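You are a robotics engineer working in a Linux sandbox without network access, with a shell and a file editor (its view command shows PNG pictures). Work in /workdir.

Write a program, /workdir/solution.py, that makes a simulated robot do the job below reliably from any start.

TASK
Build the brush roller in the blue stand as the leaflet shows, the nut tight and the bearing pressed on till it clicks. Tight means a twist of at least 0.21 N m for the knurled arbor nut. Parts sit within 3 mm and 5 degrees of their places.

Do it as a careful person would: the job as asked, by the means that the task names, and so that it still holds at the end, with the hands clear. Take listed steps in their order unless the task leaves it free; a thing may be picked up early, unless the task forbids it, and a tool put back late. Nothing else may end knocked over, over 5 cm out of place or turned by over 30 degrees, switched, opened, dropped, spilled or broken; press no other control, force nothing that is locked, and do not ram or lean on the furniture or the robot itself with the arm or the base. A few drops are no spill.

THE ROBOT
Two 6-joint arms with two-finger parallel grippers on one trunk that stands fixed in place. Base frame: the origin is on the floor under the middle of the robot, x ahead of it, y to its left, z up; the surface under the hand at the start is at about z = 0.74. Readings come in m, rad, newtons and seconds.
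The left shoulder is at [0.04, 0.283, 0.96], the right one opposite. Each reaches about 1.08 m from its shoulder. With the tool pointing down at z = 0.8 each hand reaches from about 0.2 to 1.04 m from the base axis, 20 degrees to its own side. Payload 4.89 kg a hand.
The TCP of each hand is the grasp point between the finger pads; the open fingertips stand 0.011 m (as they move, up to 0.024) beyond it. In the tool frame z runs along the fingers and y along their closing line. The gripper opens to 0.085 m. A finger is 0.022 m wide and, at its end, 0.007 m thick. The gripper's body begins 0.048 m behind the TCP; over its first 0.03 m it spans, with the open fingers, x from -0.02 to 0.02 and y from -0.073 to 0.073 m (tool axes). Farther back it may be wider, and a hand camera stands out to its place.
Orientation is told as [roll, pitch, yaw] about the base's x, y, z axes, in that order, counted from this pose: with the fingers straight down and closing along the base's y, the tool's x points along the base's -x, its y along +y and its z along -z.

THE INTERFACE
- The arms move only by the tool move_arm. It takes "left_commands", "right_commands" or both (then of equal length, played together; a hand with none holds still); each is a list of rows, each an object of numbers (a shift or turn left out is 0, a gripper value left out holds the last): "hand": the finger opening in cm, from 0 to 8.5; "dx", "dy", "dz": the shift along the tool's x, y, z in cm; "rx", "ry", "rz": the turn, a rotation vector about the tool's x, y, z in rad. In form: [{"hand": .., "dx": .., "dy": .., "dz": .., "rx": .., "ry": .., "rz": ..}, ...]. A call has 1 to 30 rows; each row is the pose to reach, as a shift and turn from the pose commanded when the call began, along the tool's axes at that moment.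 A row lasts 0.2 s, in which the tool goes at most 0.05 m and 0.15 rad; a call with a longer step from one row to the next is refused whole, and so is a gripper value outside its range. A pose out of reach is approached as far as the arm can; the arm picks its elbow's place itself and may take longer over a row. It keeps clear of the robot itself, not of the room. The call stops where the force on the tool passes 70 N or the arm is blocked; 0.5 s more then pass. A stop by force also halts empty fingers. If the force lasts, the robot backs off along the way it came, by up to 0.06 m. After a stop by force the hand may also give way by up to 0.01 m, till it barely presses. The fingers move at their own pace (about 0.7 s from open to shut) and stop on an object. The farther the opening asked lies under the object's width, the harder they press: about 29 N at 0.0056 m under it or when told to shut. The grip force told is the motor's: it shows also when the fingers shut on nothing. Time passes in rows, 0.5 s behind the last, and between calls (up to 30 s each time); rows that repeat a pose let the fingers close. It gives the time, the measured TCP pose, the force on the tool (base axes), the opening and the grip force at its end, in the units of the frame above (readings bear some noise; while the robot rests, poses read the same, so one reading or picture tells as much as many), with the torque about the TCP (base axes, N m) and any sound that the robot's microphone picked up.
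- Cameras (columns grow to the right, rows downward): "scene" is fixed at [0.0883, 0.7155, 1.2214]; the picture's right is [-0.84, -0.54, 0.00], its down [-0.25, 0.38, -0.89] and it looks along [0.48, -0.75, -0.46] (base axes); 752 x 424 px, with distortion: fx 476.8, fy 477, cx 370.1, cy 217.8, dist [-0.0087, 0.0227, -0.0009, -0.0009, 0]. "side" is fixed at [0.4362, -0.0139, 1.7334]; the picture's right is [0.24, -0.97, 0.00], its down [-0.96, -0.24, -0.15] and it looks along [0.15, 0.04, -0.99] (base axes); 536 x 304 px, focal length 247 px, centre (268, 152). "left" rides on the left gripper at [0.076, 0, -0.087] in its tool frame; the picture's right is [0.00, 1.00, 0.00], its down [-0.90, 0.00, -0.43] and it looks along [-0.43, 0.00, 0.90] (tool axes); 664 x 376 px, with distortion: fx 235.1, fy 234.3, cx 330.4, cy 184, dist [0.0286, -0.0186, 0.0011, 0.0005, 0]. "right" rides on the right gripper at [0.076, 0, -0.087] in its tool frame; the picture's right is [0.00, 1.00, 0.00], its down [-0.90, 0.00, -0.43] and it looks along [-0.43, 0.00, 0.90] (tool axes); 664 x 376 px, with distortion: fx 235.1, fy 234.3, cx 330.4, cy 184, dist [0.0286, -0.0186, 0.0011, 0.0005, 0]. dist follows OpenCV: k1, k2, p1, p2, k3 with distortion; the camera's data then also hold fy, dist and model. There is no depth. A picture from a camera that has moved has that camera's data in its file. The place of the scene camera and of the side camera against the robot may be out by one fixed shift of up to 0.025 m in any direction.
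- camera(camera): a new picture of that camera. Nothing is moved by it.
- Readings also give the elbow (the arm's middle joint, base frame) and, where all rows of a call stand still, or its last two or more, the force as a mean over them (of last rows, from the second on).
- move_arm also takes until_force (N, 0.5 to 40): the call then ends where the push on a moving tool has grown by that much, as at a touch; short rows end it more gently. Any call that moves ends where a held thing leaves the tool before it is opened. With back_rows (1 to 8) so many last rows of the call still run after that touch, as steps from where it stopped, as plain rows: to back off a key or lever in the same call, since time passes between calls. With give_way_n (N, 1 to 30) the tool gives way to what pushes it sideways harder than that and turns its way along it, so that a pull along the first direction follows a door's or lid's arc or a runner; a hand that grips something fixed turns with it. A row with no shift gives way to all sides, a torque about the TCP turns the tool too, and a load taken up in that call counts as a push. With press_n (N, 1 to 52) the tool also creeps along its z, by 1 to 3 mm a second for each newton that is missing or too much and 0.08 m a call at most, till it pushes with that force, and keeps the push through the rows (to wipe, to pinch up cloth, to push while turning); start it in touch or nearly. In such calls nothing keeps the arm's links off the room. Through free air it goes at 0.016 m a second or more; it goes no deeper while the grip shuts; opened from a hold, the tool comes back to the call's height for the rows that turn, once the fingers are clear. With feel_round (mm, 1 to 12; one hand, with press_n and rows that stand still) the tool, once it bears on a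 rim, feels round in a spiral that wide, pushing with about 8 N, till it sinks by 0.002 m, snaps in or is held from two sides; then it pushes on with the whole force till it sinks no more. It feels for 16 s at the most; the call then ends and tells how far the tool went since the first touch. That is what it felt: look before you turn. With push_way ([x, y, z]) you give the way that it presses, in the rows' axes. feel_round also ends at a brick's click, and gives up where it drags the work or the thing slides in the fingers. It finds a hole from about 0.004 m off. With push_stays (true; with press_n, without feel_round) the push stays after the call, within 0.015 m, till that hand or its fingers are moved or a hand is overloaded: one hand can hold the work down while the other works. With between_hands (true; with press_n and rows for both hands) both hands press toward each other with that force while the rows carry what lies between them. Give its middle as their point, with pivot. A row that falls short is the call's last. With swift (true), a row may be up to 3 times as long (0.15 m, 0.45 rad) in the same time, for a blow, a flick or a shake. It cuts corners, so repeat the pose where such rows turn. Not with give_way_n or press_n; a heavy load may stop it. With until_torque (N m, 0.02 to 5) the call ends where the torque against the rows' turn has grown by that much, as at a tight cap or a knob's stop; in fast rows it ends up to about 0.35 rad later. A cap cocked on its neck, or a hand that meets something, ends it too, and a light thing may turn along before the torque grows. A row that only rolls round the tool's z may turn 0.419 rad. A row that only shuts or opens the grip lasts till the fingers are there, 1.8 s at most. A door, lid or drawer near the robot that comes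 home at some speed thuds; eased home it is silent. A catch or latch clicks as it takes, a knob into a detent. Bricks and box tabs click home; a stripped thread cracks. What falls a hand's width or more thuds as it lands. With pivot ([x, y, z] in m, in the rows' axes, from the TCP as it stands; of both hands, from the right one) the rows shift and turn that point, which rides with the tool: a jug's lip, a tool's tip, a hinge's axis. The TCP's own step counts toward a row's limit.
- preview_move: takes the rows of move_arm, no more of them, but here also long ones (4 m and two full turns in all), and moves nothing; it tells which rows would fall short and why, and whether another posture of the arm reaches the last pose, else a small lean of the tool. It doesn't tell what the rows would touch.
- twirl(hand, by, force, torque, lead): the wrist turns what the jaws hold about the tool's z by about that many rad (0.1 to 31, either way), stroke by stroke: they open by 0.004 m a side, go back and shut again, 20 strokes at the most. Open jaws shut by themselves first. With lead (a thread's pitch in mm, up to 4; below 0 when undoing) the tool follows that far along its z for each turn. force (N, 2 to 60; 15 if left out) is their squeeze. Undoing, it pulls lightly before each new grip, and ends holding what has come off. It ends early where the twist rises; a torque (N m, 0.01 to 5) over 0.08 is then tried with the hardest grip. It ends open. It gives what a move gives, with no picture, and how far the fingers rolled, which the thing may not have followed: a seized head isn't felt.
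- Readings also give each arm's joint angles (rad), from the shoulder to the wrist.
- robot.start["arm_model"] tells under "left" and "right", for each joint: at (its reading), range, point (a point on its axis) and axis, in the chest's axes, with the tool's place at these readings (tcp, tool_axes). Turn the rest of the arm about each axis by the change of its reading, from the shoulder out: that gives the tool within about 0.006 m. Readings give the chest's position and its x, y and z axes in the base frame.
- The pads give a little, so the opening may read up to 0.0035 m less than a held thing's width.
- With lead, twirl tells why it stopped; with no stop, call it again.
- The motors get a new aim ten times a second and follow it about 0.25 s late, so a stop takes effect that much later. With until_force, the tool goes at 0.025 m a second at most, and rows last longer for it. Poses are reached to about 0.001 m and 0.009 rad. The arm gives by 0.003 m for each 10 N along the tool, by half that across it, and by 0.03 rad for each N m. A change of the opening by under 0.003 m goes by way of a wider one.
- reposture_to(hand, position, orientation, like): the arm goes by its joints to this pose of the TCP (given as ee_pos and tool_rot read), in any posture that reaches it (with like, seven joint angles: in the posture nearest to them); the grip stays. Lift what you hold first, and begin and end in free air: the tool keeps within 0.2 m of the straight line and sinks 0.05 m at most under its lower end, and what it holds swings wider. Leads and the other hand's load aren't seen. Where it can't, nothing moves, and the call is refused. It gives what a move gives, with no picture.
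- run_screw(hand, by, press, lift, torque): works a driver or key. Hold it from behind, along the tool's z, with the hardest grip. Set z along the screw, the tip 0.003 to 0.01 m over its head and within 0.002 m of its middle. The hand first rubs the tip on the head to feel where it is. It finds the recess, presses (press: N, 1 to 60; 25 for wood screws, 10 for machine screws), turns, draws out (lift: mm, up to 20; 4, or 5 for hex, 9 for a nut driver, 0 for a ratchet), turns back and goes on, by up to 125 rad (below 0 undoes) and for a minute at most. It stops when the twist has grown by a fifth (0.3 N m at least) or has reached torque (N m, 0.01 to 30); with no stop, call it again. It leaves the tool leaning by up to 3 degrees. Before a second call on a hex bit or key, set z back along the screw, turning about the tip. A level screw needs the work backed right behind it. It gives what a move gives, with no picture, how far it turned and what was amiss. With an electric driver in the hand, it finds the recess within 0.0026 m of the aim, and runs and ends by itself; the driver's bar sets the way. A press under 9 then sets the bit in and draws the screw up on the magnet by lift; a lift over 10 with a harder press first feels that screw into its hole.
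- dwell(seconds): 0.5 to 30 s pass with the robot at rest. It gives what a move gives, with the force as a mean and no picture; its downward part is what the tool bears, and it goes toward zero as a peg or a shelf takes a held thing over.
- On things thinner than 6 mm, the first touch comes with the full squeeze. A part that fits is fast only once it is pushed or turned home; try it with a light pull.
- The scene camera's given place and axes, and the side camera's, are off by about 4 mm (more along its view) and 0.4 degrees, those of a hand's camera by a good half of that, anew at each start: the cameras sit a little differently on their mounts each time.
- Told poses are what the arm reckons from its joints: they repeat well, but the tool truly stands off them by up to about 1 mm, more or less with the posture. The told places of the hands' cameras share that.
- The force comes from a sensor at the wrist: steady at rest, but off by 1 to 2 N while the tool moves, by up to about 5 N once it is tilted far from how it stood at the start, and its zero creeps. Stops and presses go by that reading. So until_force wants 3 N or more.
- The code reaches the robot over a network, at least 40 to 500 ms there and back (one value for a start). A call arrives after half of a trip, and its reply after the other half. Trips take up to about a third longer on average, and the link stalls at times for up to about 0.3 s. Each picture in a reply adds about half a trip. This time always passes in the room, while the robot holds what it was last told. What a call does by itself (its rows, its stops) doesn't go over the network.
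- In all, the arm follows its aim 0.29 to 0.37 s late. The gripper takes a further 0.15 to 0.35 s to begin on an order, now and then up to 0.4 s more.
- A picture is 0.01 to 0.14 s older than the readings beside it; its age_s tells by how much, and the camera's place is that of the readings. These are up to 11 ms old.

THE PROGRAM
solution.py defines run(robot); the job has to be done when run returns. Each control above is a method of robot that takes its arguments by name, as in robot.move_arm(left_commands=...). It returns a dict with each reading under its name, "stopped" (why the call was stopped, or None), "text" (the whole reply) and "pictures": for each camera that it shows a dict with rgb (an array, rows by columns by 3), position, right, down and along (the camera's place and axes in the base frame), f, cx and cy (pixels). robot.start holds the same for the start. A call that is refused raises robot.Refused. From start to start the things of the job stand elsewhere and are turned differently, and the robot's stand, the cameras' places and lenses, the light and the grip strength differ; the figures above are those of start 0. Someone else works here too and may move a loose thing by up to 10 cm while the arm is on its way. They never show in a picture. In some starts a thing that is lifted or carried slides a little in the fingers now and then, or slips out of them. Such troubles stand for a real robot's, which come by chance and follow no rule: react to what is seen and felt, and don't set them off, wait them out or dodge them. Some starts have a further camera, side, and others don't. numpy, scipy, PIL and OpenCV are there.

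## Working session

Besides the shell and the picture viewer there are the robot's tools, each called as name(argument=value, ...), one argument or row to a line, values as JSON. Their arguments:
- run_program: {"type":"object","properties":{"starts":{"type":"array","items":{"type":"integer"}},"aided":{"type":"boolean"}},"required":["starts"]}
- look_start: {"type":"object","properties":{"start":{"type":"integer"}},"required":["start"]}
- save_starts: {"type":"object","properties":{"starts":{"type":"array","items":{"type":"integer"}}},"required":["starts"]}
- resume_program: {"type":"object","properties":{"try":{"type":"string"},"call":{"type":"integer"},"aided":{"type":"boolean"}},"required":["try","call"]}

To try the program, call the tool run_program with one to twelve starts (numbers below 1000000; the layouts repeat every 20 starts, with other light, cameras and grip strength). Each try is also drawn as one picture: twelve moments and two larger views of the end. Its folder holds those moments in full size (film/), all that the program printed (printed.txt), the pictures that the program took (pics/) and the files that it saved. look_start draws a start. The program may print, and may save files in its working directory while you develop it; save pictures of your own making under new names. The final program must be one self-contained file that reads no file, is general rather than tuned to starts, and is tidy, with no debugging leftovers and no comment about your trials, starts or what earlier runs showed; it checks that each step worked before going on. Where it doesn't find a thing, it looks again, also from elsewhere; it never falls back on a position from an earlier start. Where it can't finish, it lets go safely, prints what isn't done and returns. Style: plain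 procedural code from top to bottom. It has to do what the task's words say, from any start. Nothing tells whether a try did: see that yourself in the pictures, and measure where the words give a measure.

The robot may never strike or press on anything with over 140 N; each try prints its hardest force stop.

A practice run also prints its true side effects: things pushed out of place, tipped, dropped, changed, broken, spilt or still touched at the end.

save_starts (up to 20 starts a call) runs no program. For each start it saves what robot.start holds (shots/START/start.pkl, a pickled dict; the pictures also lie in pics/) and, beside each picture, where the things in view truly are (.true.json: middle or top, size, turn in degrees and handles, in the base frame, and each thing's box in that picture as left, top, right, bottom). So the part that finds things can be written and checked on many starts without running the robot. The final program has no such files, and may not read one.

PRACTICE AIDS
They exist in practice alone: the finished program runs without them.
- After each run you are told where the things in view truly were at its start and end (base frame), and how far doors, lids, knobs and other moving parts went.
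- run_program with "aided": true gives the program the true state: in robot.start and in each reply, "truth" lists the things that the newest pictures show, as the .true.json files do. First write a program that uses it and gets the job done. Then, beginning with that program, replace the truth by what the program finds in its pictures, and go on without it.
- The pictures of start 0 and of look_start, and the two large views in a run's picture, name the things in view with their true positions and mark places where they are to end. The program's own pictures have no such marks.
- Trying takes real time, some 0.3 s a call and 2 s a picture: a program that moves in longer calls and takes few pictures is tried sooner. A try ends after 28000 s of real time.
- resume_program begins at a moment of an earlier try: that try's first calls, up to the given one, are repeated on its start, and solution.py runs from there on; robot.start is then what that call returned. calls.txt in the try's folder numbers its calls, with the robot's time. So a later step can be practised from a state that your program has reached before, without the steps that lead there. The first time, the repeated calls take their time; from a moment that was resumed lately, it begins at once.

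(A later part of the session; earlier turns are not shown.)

```bash
cd /workdir && sed -n 860,1290p dev/main.py
```

```text
        move(arm, arm['place'] + 0.06 * UP, step=0.012)
    else:
        set_fingers(arm, 0.034)


def set_arbor(job):
    place, heading = job['holder'], None
    for _ in range(8):
        arm = arm_for(job, place)
        if heading is not None:
            pick_up_lying(job, arm, place, heading)
        elif grip_arbor(job, arm, place) and seat_arbor(job, arm):
            job['stack'] = FOOT + COLLAR
            return
        set_down(arm)
        place, heading = find_arbor(job, arm)
    raise RuntimeError('the arbor did not go into the stand')


# ---------------------------------------------------------------- the rings

def grip_part(job, arm, part):
    """Goes down on a part, looking again on the way, and lifts it. Returns whether it is in the hand."""
    kind, place = part['kind'], part['place']
    width = 2 * PARTS[kind]['radius']
    grip_height = TABLE + 0.002 + finger_reach(width)
    for opening in (width + 0.014, width + 0.007):
        yaw, gap = clear_yaw(job, arm, at_height(place, grip_height), opening)
        if gap > 0.002:
            break
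    if gap < -0.004 or apart(within_reach(arm, at_height(place, grip_height)), place) > 0.012:
        return False
    turn_to(arm, yaw)
    frame, gently = turned(yaw=yaw) @ DOWN, dict(step=0.005, until_force=7)
    for z, how in ((grip_height + 0.045, dict(step=0.035) if gap > 0.008 else gently), (grip_height, gently)):
        stopped = move(arm, at_height(place, z), frame, opening, **how)
        view, before = look(arm), place
        place, _, sharpness = fit([view], kind, place, LEVEL, (0.009, 0.009, 0))
        if stopped or apart(place, before) > 0.005 or unlikeness(view, kind, place, sharpness) > 12:
            return False
    if apart(place, arm['place']) > 0.001:
        move(arm, at_height(place, grip_height), frame)
    set_fingers(arm, 0.0)
    if not holds(arm, width):
        set_fingers(arm, opening)
        return False
    held_place, _ = in_hand(arm, place, LEVEL)
    arm['load'] = dict(held=(held_place * [1, 0, 1], DOWN), home=place, width=width)
    rise(arm)
    return True


def roomiest_grip(job, arm, kind, middle, axis):
    """The hand's pose, leaning if need be, with most room to close on the ring's level diameter, and that room."""
    radius, height, stand = PARTS[kind]['radius'], PARTS[kind]['height'], job['stand'][0]
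    things = obstacles(job, middle)
    things = things[things[:, 2] > middle[2] - abs(axis[2]) * height / 2 - np.hypot(*axis[:2]) * radius + 0.005]
    grips, tried = [], [frame for place, frame in job['misgrips'] if apart(place, middle) < 0.02]
    for yaw in yaw_of(arm['frame']) - wrist(arm) + np.linspace(-2.8, 2.8, 57):
        for frame in (turned(pitch=lean, yaw=yaw) @ DOWN for lean in np.linspace(-0.6, 0.6, 9)):
            over_roller = apart(middle - 0.2 * frame[:, 2], stand) < min(0.12, apart(middle, stand) - 0.001)
            for aside in () if over_roller or abs(frame[:, 1] @ axis) > 0.12 else (0.0, -0.005, 0.005):
                place = middle + frame @ [aside, 0, 0.006 - finger_reach(2 * radius)]
                gap = clearance(things, place, frame, 2 * radius + 0.012)
                worth = min(gap, 0.005) + 0.02 * abs(frame[:, 2] @ axis) + 0.002 * frame[0, 2] - 0.3 * abs(aside)
                worth -= 0.004 * sum(np.abs(np.diag(frame.T @ old)).min() > 0.96 for old in tried)
                grips.append((worth, place, frame, gap))
    return max(grips, key=lambda grip: grip[0])[1:]


def lay_aside(job, arm, kind, held):
    home = bare_spot(job, arm) + PARTS[kind]['height'] * UP
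    job['parts'].append(dict(kind=kind, place=home, miss=0.0))
    arm['load'] = dict(held=held, home=home, width=2 * PARTS[kind]['radius'])
    set_down(arm)


def lay_flat(job, kind, middle, axis):
    """Picks up a ring that lies askew or in a corner, and lays it on bare table. Returns whether it got hold."""
    arm, width = arm_for(job, middle), 2 * PARTS[kind]['radius']
    job['parts'] = [part for part in job['parts'] if apart(part['place'], middle) > 0.018]
    travel(arm, middle, opening=width + 0.012)
    place, frame, gap = roomiest_grip(job, arm, kind, middle, axis)
    if gap < -0.008:
        return False
    above = place + frame[:, 2] / frame[2, 2] * (TRAVEL - place[2])
    turn_to(arm, yaw_of(frame))
    move(arm, above, frame)
    if move(arm, place, frame, step=0.005, until_force=5):
        move(arm, arm['place'] - 0.003 * frame[:, 2])
    if np.linalg.norm(arm['place'] - place) < 0.015:
        set_fingers(arm, 0.0)
    held = in_hand(arm, middle, LEVEL)[0] * [1, 0, 1], DOWN
    if not holds(arm, width) or move(arm, above, frame, step=0.005, until_force=12):
        move(arm, above, frame, width + 0.012, step=0.01)
        job['misgrips'].append((place, frame))
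        return False
    lay_aside(job, arm, kind, held)
    return True


def make_room(job, kind, middle):
    """Lays aside the loose parts that crowd the ring at this place. Returns whether any has gone."""
    reach = PARTS[kind]['radius'] + 0.025
    crowd = [part for part in job['parts'] if apart(part['place'], middle) < reach + PARTS[part['kind']]['radius']]
    if crowd:
        job['parts'].append(dict(kind=kind, place=middle + PARTS[kind]['height'] / 2 * UP, miss=0.0))
    return any([lay_flat(job, part['kind'], (part['place'] + at_height(part['place'], TABLE)) / 2, UP) for part in crowd])


def forget_surplus(job):
    """A tilted ring may pass for another kind: keeps the likeliest of each kind, as many as are still to go on."""
    listed, job['parts'] = sorted(job['parts'], key=lambda part: part['miss']), []
    for part in listed:
        if [other['kind'] for other in job['parts']].count(part['kind']) < job['to_do'].count(part['kind']):
            job['parts'].append(part)


def odd_spots(job, kind, views):
    """Places where something about as large as this part lies that is not accounted for, the likeliest first."""
    radius, from_stand, plate = PARTS[kind]['radius'], distance_to(job['stand'][0]), on_plate(job, MAP)
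    by_fixture = (from_stand < 0.09) | (distance_to(job['holder']) < 0.05)
    unshaded = beside_known(job, 0.02) & ~by_fixture

    def is_odd(tint):
        # On its rim the nut has the wood's colour and shows only as a dark patch.
        return ~np.where(plate, is_blue(tint), is_backdrop(tint)) | ((tint[..., 0] < -0.25) & unshaded)

    odd = share_of_views(views, 0.012, is_odd) * beside_known(job, 0.003)
    open_ground = (ring_mean(under_large_things(job), 0, 0.012) < 0.01) & (from_stand < 0.55)
    open_ground &= np.any([distance_to(BASE * [1, arm['side']]) < 0.9 for arm in job['arms']], 0)
    score = ring_mean(odd * open_ground, 0, radius) - 0.7 * ring_mean(odd, radius + 0.006, radius + 0.02)
    # The edges and bolts of the stand and the holder look a little odd too.
    score[by_fixture] *= 0.6
    return [at_height(MAP[cell], TABLE + 0.012) for cell in peaks(score, 0.1, 6)]


def rescue(job, kind, spots, least):
    """Looks closely at these spots for a ring of this kind, and lays the likeliest flat if it is alike enough."""
    found = []
    for rank, spot in enumerate(spots):
        views = survey(job, round_about(spot + [0.03, 0, 0], TRAVEL, 0.07))
        views = [view for view in views if in_sight(view, spot) and not behind_roller(job, view, spot)]
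        if len(views) > 1:
            likeness, middle, axis = find_askew(views, kind, spot)
            found.append((likeness - 0.15 * rank, middle, axis))
            if likeness > 3:
                break
    for likeness, middle, axis in sorted(found, key=lambda ring: -ring[0])[:2]:
        if likeness < least or lay_flat(job, kind, middle, axis):
            return
        if make_room(job, kind, middle):
            rescue(job, kind, [middle], least)
            return


def fetch(job, kind):
    """Finds a loose part of this kind and returns the arm that has lifted it."""
    views, searches, visits, failed_grips = [], 0, 0, 0
    while visits < 16:
        known = [part for part in job['parts'] if part['kind'] == kind]
        if not known:
            if searches == 12:
                break
            if searches % 4 < len(LOOKOUTS):
                for view in survey(job, LOOKOUTS[searches % 4]):
                    take_in(job, view)
                    views.append(view)
            else:
                forget_surplus(job)
                rescue(job, kind, odd_spots(job, kind, views), 1.5)
                views = []
            searches += 1
            continue
        part = min(known, key=lambda part: part['miss'] + 10 * apart(part['place'], job['stand'][0]))
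        arm = arm_for(job, part['place'])
        travel(arm, part['place'] + [0.015, 0, 0], opening=0.085)
        here = [new for new in take_in(job, look(arm)) if new['kind'] == kind and apart(new['place'], part['place']) < 0.02]
        job['parts'] = [other for other in job['parts'] if all(other is not sought for sought in (part, *here))]
        visits += 1
        if here:
            move(arm, within_reach(arm, at_height(here[0]['place'], TRAVEL)), hold=0)
            if grip_part(job, arm, here[0]):
                return arm
            job['parts'].append(here[0])
            failed_grips += 1
            if failed_grips % 2 == 0:
                rescue(job, kind, [here[0]['place']], 0.5)
    raise RuntimeError(f'the {kind} could not be picked up')


def arbor_top(arm, view):
    """Where the top of the arbor is in the stand, as this view has it."""
    return fit([view], 'tip', at_height(arm['stand'], FOOT), LEVEL, (0.003, 0.003, 0), step=0.0005)[0] + ARBOR * UP


def line_up(arm, kind):
    """Measures the held ring and the arbor's top in one picture and brings the ring just over it. Returns the top."""
    if holds(arm, arm['load']['width']):
        travel(arm, arm['stand'] + [0.045, 0, 0], TRAVEL + 0.005)
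    if not holds(arm, arm['load']['width']):
        return None
    view = look(arm)
    top = arbor_top(arm, view)
    place, frame = from_hand(arm, arm['load']['held'])
    steady, _, sharpness = fit([view], kind, place, frame, (0.001, 0.001, 0), step=0.0005)
    loose, tilted, best = fit([view], kind, place, frame, (0.008, 0.001, 0.008), (0, 0.36, 0))
    slid = best > 1.1 * sharpness or np.linalg.norm(steady - place) > 0.0014
    arm['load']['held'] = in_hand(arm, *((loose, tilted @ turned(pitch=0.035)) if slid else (steady, frame)))
    bring(arm, arm['load']['held'], top + (PARTS[kind]['height'] + 0.005) * UP, step=0.02)
    return top


def lower_onto(arm, kind, top, seat):
    """Lowers the ring down the arbor to its seat, or as far as it goes. Returns whether it is round the arbor."""
    held, height = arm['load']['held'], PARTS[kind]['height']
    goal = max(seat - 0.001, top[2] - PALM - held[0][2] - height)
    for force in (4, 9):
        bring(arm, held, at_height(top, goal + height), step=0.002, until_force=force)
        if not holds(arm, arm['load']['width']):
            return False
        if from_hand(arm, held)[0][2] - height > top[2] - 0.005:
            move(arm, arm['place'], hold=3, press_n=8, feel_round=4)
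            top = at_height(from_hand(arm, held)[0], top[2])
        elif from_hand(arm, held)[0][2] - height < goal + 0.004:
            break
    return from_hand(arm, held)[0][2] - height < top[2] - 0.009


def thread_on(arm, kind, seat):
    """Lets the held ring go on the arbor and says so. One that won't go on is put back, one that got away is left."""
    for _ in range(3):
        top = line_up(arm, kind)
        if top is None:
            break
        if lower_onto(arm, kind, top, seat):
            set_fingers(arm, arm['load']['width'] + 0.012)
            arm['load'] = None
            return True
    set_down(arm)
    return False


def shows_on_arbor(arm, kind, seat):
    """Backs off and looks whether a ring of this kind lies on the arbor at this height."""
    travel(arm, arm['stand'] - [0.03, 0, 0], opening=0.085)
    view, expected = look(arm), at_height(arm['stand'], seat + PARTS[kind]['height'])
    arm['top'] = arbor_top(arm, view)
    seated, lodged = (fit([view], kind, expected + lift * UP, LEVEL, (0, 0, 0.004))[2] for lift in (0.0, 0.011))
    face = tints_round(view, expected, 0.0115, np.pi, 4.0)
    brightness, redness, _ = face.mean(0)
    unlike_bare_steel = {'flange': brightness < -0.55, 'bearing': redness > 0.1}.get(kind, True)
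    return colour_miss(face, kind, 'face').mean() < 10 and unlike_bare_steel and lodged < max(1.2 * seated, 3.5)


def press_down(arm, shaft, lowest, force):
    """Straddles the arbor with the fingertips and pushes what sits on it down, at most to this height."""
    opening = shaft + 0.004
    travel(arm, arm['top'], opening=opening)
    goal = max(lowest + finger_reach(opening), arm['top'][2] - PALM)
    move(arm, at_height(arm['top'], goal), step=0.003, until_force=force)


def put_on(job, kind, *seats):
    """Gets a ring of this kind onto the arbor and down to one of these heights. Returns the arm that did it."""
    for _ in range(8):
        arm = fetch(job, kind)
        went_on = thread_on(arm, kind, seats[0])
        near = apart(arm['place'], arm['stand']) < 0.08
        if not went_on:
            take_in(job, look(arm))
        if near and any(shows_on_arbor(arm, kind, seat) for seat in seats):
            return arm
        if went_on:
            press_down(arm, SHAFT, seats[0] + PARTS[kind]['height'], 8)
            if shows_on_arbor(arm, kind, seats[0]):
                return arm
            raise RuntimeError(f'the {kind} does not sit in its place')
    raise RuntimeError(f'the {kind} did not go on')


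# ---------------------------------------------------------------- the nut and the bearing

def regrip_nut(arm, z, wrist_goal):
    """Lets go of the nut, turns the wrist back, centres the hand on the arbor and grips. Returns the idle torque."""
    set_fingers(arm, 0.045)
    roll(arm, wrist(arm) - wrist_goal)
    move(arm, at_height(arm['top'], z), turned(yaw=yaw_of(arm['frame'])) @ DOWN, step=0.015, hold=0)
    idle = reading(arm, 'ft_torque')[2]
    set_fingers(arm, 0.0)
    return idle


def bears_twist(arm):
    """Whether the nut stands a twist well over the one asked for."""
    set_fingers(arm, 0.045)
    roll(arm, wrist(arm) - 1.0)
    arm['reply'] = arm['robot'].twirl(hand=arm['name'], by=1.5, torque=1.2 * TIGHT, force=60)
    arm['place'], arm['frame'] = measured_pose(arm)
    return 'rose to the torque' in arm['reply']['text']


def screw_nut(arm, seat):
    """Runs the nut down stroke by stroke, then tightens it in small steps. Returns whether it is tight."""
    width = 2 * PARTS['nut']['radius']
    z, lowest = (level + 0.0025 + finger_reach(width) for level in (FOOT + THREAD, seat))
    travel(arm, arm['top'], opening=0.045)
    idle = []
    for _ in range(14):
        idle.append(regrip_nut(arm, z, 2.4))
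        if not holds(arm, width):
            return False
        sink = min(LEAD * 4.8 / (2 * np.pi), z - lowest)
        z -= sink
        if roll(arm, 4.8, sink, until_torque=0.1) and z < lowest + LEAD:
            break
    for stroke in range(7):
        idle.append(regrip_nut(arm, lowest, 1.0))
        for _ in range(12):
            roll(arm, 0.09, hold=2)
            firm = reading(arm, 'ft_torque')[2] - np.mean(idle) > 1.7 * TIGHT
            if firm:
                break
        if (firm or stroke >= 3) and bears_twist(arm):
            return True
    return False


def click_bearing(arm, seat):
    """Presses the bearing on, harder if need be. Returns whether it has clicked."""
    for force in (15, 25, 35):
        if not arm['clicked']:
            press_down(arm, STUB, seat + PARTS['bearing']['height'] - 0.025, force)
    return arm['clicked']


def pull_off(job, arm, kind, seat):
    """Tries the ring on the arbor with a light pull. Returns whether it has come off and is in the hand."""
    width, height = 2 * PARTS[kind]['radius'], PARTS[kind]['height']
    place = at_height(arm['top'], seat + 0.0025 + finger_reach(width))
    travel(arm, place, opening=width + 0.012)
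    move(arm, place, step=0.004, until_force=6)
    set_fingers(arm, 0.0)
    held = in_hand(arm, at_height(place, seat + height), LEVEL)[0] * [1, 0, 1], DOWN
    if holds(arm, width) and not move(arm, at_height(place, TRAVEL), step=0.002, until_force=5):
        arm['load'] = dict(held=held, home=bare_spot(job, arm) + height * UP, width=width)
        return True
    move(arm, place, opening=width + 0.012, step=0.01)
    return False


def turn_over(job, giver, kind):
    """Passes the held ring face to face to the other hand, which lays it on the table the other side up."""
    taker, width, height = other_arm(job, giver), 2 * PARTS[kind]['radius'], PARTS[kind]['height']
    face = (finger_reach(width) + 0.002 - height) * UP
    park(taker)
    park(giver)
    for arm, back, opening in ((giver, 0.0, None), (taker, 0.06, width + 0.014)):
        frame = Rotation.from_rotvec(-arm['side'] * np.pi / np.sqrt(8) * np.array([1, 1, 0])).as_matrix() @ DOWN
        move(arm, MEETING - frame @ (face + (height / 2 + back) * UP), frame, opening, step=0.025)
    if holds(giver, width):
        place, frame = from_hand(giver, giver['load']['held'])
        place = fit([look(taker)], kind, place, frame, (0.006, 0.006, 0))[0] - height * frame[:, 2]
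        move(taker, place - taker['frame'] @ (face + 0.03 * UP))
        if not move(taker, place - taker['frame'] @ face, step=0.004, until_force=5):
            set_fingers(taker, 0.0)
    free, holder = (giver, taker) if holds(taker, width) else (taker, giver)
    set_fingers(free, width + 0.014)
    move(free, free['place'] - 0.05 * free['frame'][:, 2], step=0.01)
    held, giver['load'] = (face, DOWN) if holder is taker else giver['load']['held'], None
    for arm in (free, holder):
        move(arm, arm['rest'], DOWN, step=0.025)
    lay_aside(job, holder, kind, held)


def fasten(job, kind, seats, make_fast):
    """Puts the nut or the bearing on and makes it fast. They take hold one side up only, and both sides look alike."""
    for _ in range(4):
        for arm in job['arms']:
            arm['clicked'] = False
        arm = put_on(job, kind, *seats)
        fast = make_fast(arm, seats[-1])
        set_fingers(arm, 0.05)
        if fast and shows_on_arbor(arm, kind, seats[-1]):
            return
        if not pull_off(job, arm, kind, seats[-1]):
            break
        turn_over(job, arm, kind)
    raise RuntimeError(f'the {kind} could not be made fast')


# ---------------------------------------------------------------- the job

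def build(job, step):
    if step == 'arbor':
        get_bearings(job)
        set_arbor(job)
        return
    if step == 'nut':
        fasten(job, step, (FOOT + THREAD, job['stack']), screw_nut)
    elif step == 'bearing':
        fasten(job, step, (FOOT + SHOULDER,), click_bearing)
    else:
        put_on(job, step, job['stack'])
    job['stack'] += PARTS[step]['height']


def run(robot):
    arms = [dict(robot=robot, name=name, side=side, reply=robot.start, rest=np.array([0.45, 0.45 * side, 1.06]),
                 mount=np.zeros(6), load=None, parked=False, clicked=False) for name, side in (('left', 1), ('right', -1))]
    for arm in arms:
        arm['place'], arm['frame'] = measured_pose(arm)
    to_do = ['arbor', *ORDER]
    job = dict(arms=arms, to_do=to_do, parts=[], misgrips=[], stack=None)
    try:
        while to_do:
            build(job, to_do[0])
            to_do.pop(0)
        print('The brush roller is built.')
    except (RuntimeError, robot.Refused) as trouble:
        print(f'Stopped: {trouble}. Not done: {", ".join(to_do)}.')
    for arm in arms:
        try:
            if arm['load'] or reading(arm, 'gripper_force') > 10:
                set_down(arm)
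            park(arm)
        except (RuntimeError, robot.Refused) as trouble:
            print(f'The {arm["name"]} hand could not be parked: {trouble}.')
```

```bash
cd /workdir && cp dev/main.py dev/v7.py && cat dev/debug.py dev/more.py dev/mk.sh && cat dev/t_slide.py && ls runs | tail -30 && sed -n 1,12p runs/032_start73/calls.txt | cut -c1-400
```

```text
# ================= DEBUG WRAPPER =================
import functools as _ft, time as _time, pickle as _pk
np.set_printoptions(precision=1, suppress=True, linewidth=220)
_log = open('log.txt', 'w', buffering=1)
_D = dict(depth=0, t=0, pic=0, truth=None, quiet=0)
def _p(*a): print('%6.1f' % _D['t'], '  ' * _D['depth'], *a, file=_log)
def _f(x):
    if isinstance(x, np.ndarray):
        if x.shape == (3, 3): return 'R' + str(np.degrees(Rotation.from_matrix(x).as_euler('xyz')))
        return str(x * 1000) if x.size < 10 else '<arr>'
    if isinstance(x, dict): return x.get('name') or (x['kind'] + _f(x['place']) + '%.1f' % x['miss'] if 'kind' in x else '.')
    if isinstance(x, (list, tuple)): return '(' + ' '.join(_f(y) for y in x) + ')'
    if isinstance(x, (float, np.floating)): return '%.4g' % x
    return str(x)
def _wrap(name, enter=True, quiet=False):
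    if name not in globals(): return
    fn = globals()[name]
    @_ft.wraps(fn)
    def w(*a, **k):
        if _D['quiet']: return fn(*a, **k)
        if enter: _p(name, _f([x for x in a if not isinstance(x, dict) or 'name' in x or 'kind' in x]))
        _D['depth'] += 1; _D['quiet'] += quiet
        try: r = fn(*a, **k)
        finally: _D['depth'] -= 1; _D['quiet'] -= quiet
        if not enter: _p(name, _f([x for x in a if not isinstance(x, dict)][:2]), '->', _f(r))
        elif r is not None: _p(name, '->', _f(r))
        return r
    globals()[name] = w
for _n in 'get_bearings calibrate confirm_arbor set_arbor grip_arbor sink_arbor fetch grip_part put_back line_up lower_onto thread_on shows_on_arbor press_down put_on put_on_nut put_on_bearing screw_nut survey'.split() + MORE: _wrap(_n)
for _n in 'fit fit_mount find_stand find_holders take_in clear_yaw unlikeness'.split() + MOREQ: _wrap(_n, False, True)
class _Spy:
    def __init__(s, robot): s.r = robot; s.start = robot.start; s.Refused = robot.Refused; s.n = 0
    def __getattr__(s, name):
        def call(**k):
            s.n += 1
            r = getattr(s.r, name)(**k)
            if name == 'camera':
                _p('#%d PIC' % s.n, k['camera'])
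                T = r.get('truth')
                if T:
                    old = _D['truth'] or []
                    for t in T:
                        key = (t['name'], tuple(t['centre']), t['tilt'], t['yaw'] // 8)
                        if key not in old and t['name'] != 'leaflet': _p('     TRUTH', t['name'], t['centre'], 'yaw', t['yaw'], 'tilt', t['tilt'], t['foot_top_z']); old.append(key)
                    _D['truth'] = old
            elif 'time' in r:
                _D['t'] = r['time']
                h = 'left' if 'left_commands' in k else 'right' if 'right_commands' in k else k.get('hand', _D.get('h', 'left')); _D['h'] = h
                extra = [l for l in r['text'].split('\n') if l.strip() and not l.startswith(('left', 'right', 'chest', 'time', 'truth'))]
                _p('#%d' % s.n, name[:5], h[0], np.array(r[h + '_ee_pos']) * 1000, np.degrees(r[h + '_tool_rot']), 'F', np.array(r[h + '_contact_force']), 'Tz', r[h + '_ft_torque'][2], 'w %.1f' % (r[h + '_gripper_width'] * 1000), r[h + '_gripper_force'], {a: b for a, b in k.items() if 'commands' not in a} or '', ' | '.join(e[:330] for e in extra))
            return r
        return call
_run = run
def run(robot):
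    _run(_Spy(robot))
    print('sim time', _D['t'])
MORE = 'seat_arbor find_arbor pick_up_lying set_down rescue make_room lay_flat bears_twist turn_over lay_aside pull_off fasten click_bearing'.split(); MOREQ = 'find_lying_arbor find_standing_arbor find_askew roomiest_grip odd_spots bare_spot'.split()
#!/bin/bash
cd /workdir
if [ "$1" = clean ]; then cp dev/main.py solution.py; else (cat dev/main.py; echo "MORE=open"; ) >/dev/null; (cat dev/main.py; echo; cat dev/more.py; cat dev/debug.py) > solution.py; fi
python3 -m py_compile solution.py && rm -rf __pycache__ && wc -l solution.py
import sys,glob,pickle; sys.path.insert(0,'/workdir/dev')
from main import *
from runlog import *
from multiprocessing import Pool
cv2.setNumThreads(1)
np.set_printoptions(precision=1,suppress=True,linewidth=200)
def cases(run):
    out=[]
    L=open(f'/workdir/runs/{run}/log.txt').read().split('\n')
    for p in pics(run):
        if p['ctx'] and p['ctx'][-1].startswith('seat_arbor') and any('stand' in a and 'fit' in a for a in p['after']):
            i=next(i for i,l in enumerate(L) if '#%d PIC'%p['n'] in l)
            m=re.search(r'move_ \w \[(.*?)\] \[(.*?)\].* w ([\d.]+)',L[i-1])
            T=[re.search(r'TRUTH arbor \[(.*?)\] yaw (.*?) tilt (\d+)',a) for a in p['after']]; T=[t for t in T if t]
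            p.update(tcp=nums(m[1])/1000,rot=np.radians(nums(m[2])),w=float(m[3]),truth=(nums(T[0][1]),int(T[0][3])) if T else None)
            out.append(p)
    return out
runs=[r.split('/')[-2] for r in sorted(glob.glob('/workdir/runs/0[23][0-9]_*/log.txt')) if int(r.split('/')[-2][:3])>=22]
C=[c for r in runs for c in cases(r)]
pickle.dump(C,open('/tmp/slide.pkl','wb'))
def f(p):
    v=view(p); fr=turned(*p['rot']); foot=p['tcp']-GRIP*fr[:,2]
    a,_,s=fit([v],'arbor',foot,fr,(0.004,0.001,0.008))
    b,_,t=fit([v],'arbor',foot-0.016*fr[:,2],fr,(0.004,0.001,0.022))
    tr='' if not p['truth'] else 'truth mid %s tilt %d'%((p['truth'][0]-(foot+0.091*UP))*1000,p['truth'][1])
    return '%s #%d w %.1f narrow %s %.2f wide %s %.2f %s'%(p['run'],p['n'],p['w'],(a-foot)*1000,s,(b-foot)*1000,t,tr)
for l in Pool(2).imap(f,C): print(l)
030_start142
030_start143
030_start144
030_start145
030_start146
030_start147
030_start72
030_start79
030_start81
030_start86
031_start62
031_start63
031_start65
031_start66
031_start67
031_start72
031_start79
031_start81
032_start60
032_start61
032_start64
032_start68
032_start69
032_start70
032_start71
032_start72
032_start73
032_start74
032_start79
032_start81
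1 2.0 s move_arm
2 3.8 s move_arm
3 4.1 s camera
4 6.5 s move_arm
5 6.7 s camera
6 9.9 s move_arm
7 11.7 s move_arm
8 12.0 s camera
9 14.4 s move_arm
10 14.6 s camera
11 18.5 s move_arm
12 18.7 s camera
```

```bash
cd /workdir && python3 - <<'E'
import glob,re
rows=[]
for f in sorted(glob.glob('runs/0[23][0-9]_*/log.txt')):
    if int(f.split('/')[1][:3])<22: continue
    L=open(f).read().split('\n')
    inside=False; ws=[]
    for i,l in enumerate(L):
        if re.search(r'\sgrip_arbor \(',l): inside=True; ws=[]
        if inside:
            m=re.search(r' w ([\d.]+) ([\d.]+)',l)
            if m and float(m[1])<20: ws.append(float(m[1]))
            if 'seat_arbor ->' in l or 'grip_arbor -> False' in l:
                inside=False
                if ws: rows.append((max(ws)-min(ws),f.split('/')[1],ws[0],min(ws),max(ws),len(ws),l.split('->')[1]))
for r in sorted(rows,reverse=True)[:30]: print('%.1f'%r[0],*r[1:])
print(len(rows))
E
grep -n "seat_arbor\|sink_arbor" runs/032_start73/log.txt | head -20
```

```text
15.6 031_start79 15.6 0.0 15.6 2  False
15.6 030_start79 15.6 0.0 15.6 2  False
15.6 028_start115 15.6 0.0 15.6 2  False
15.6 027_start79 15.6 0.0 15.6 4  False
15.6 022_start67 15.6 0.0 15.6 2  False
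4.1 031_start72 15.7 11.6 15.7 4  False
4.0 028_start119 15.6 11.6 15.6 4  False
3.9 028_start117 15.5 11.6 15.5 2  False
3.6 027_start84 15.6 12.0 15.6 2  False
1.6 032_start73 15.5 13.9 15.5 51  False
0.4 028_start118 15.6 15.6 16.0 63  True
0.3 032_start73 15.5 15.2 15.5 60  False
0.0 032_start81 15.6 15.6 15.6 11  True
0.0 032_start79 15.6 15.6 15.6 11  True
0.0 032_start74 15.6 15.6 15.6 11  True
0.0 032_start72 15.7 15.7 15.7 11  True
0.0 032_start71 15.7 15.7 15.7 11  True
0.0 032_start70 15.5 15.5 15.5 11  True
0.0 032_start69 15.6 15.6 15.6 11  True
0.0 032_start68 15.6 15.6 15.6 11  True
0.0 032_start64 15.6 15.6 15.6 11  True
0.0 032_start61 15.6 15.6 15.6 11  True
0.0 032_start60 15.6 15.6 15.6 11  True
0.0 031_start81 15.6 15.6 15.6 11  True
0.0 031_start79 16.0 16.0 16.0 13  True
0.0 031_start72 15.7 15.7 15.7 43  True
0.0 031_start67 15.6 15.6 15.6 11  True
0.0 031_start66 15.7 15.7 15.7 11  True
0.0 031_start65 15.6 15.6 15.6 11  True
0.0 031_start63 15.7 15.7 15.7 11  True
102
87:  87.3    seat_arbor (left)
95:  92.8      sink_arbor (left ([ -2.4   1.1 139.1] R[179.9  -0.1 179.9]) [649.4  99.4 740. ])
119: 133.5      sink_arbor -> False
127: 139.0      sink_arbor (left ([ -7.4   2.  142.4] R[179.9  -0.1 179.9]) [649.5  99.5 740. ])
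150: 177.8      sink_arbor -> True
161: 183.7    seat_arbor -> False
484: 736.9    seat_arbor (left)
493: 747.7      sink_arbor (left ([  1.   -0.7 146.5] R[179.9   0.  180. ]) [649.4  99.5 740. ])
519: 792.0      sink_arbor -> False
527: 797.5      sink_arbor (left ([ -1.1   0.  159.5] R[179.9   2.8 180. ]) [649.3  99.4 740. ])
556: 846.4      sink_arbor -> True
565: 853.0    seat_arbor -> False
```

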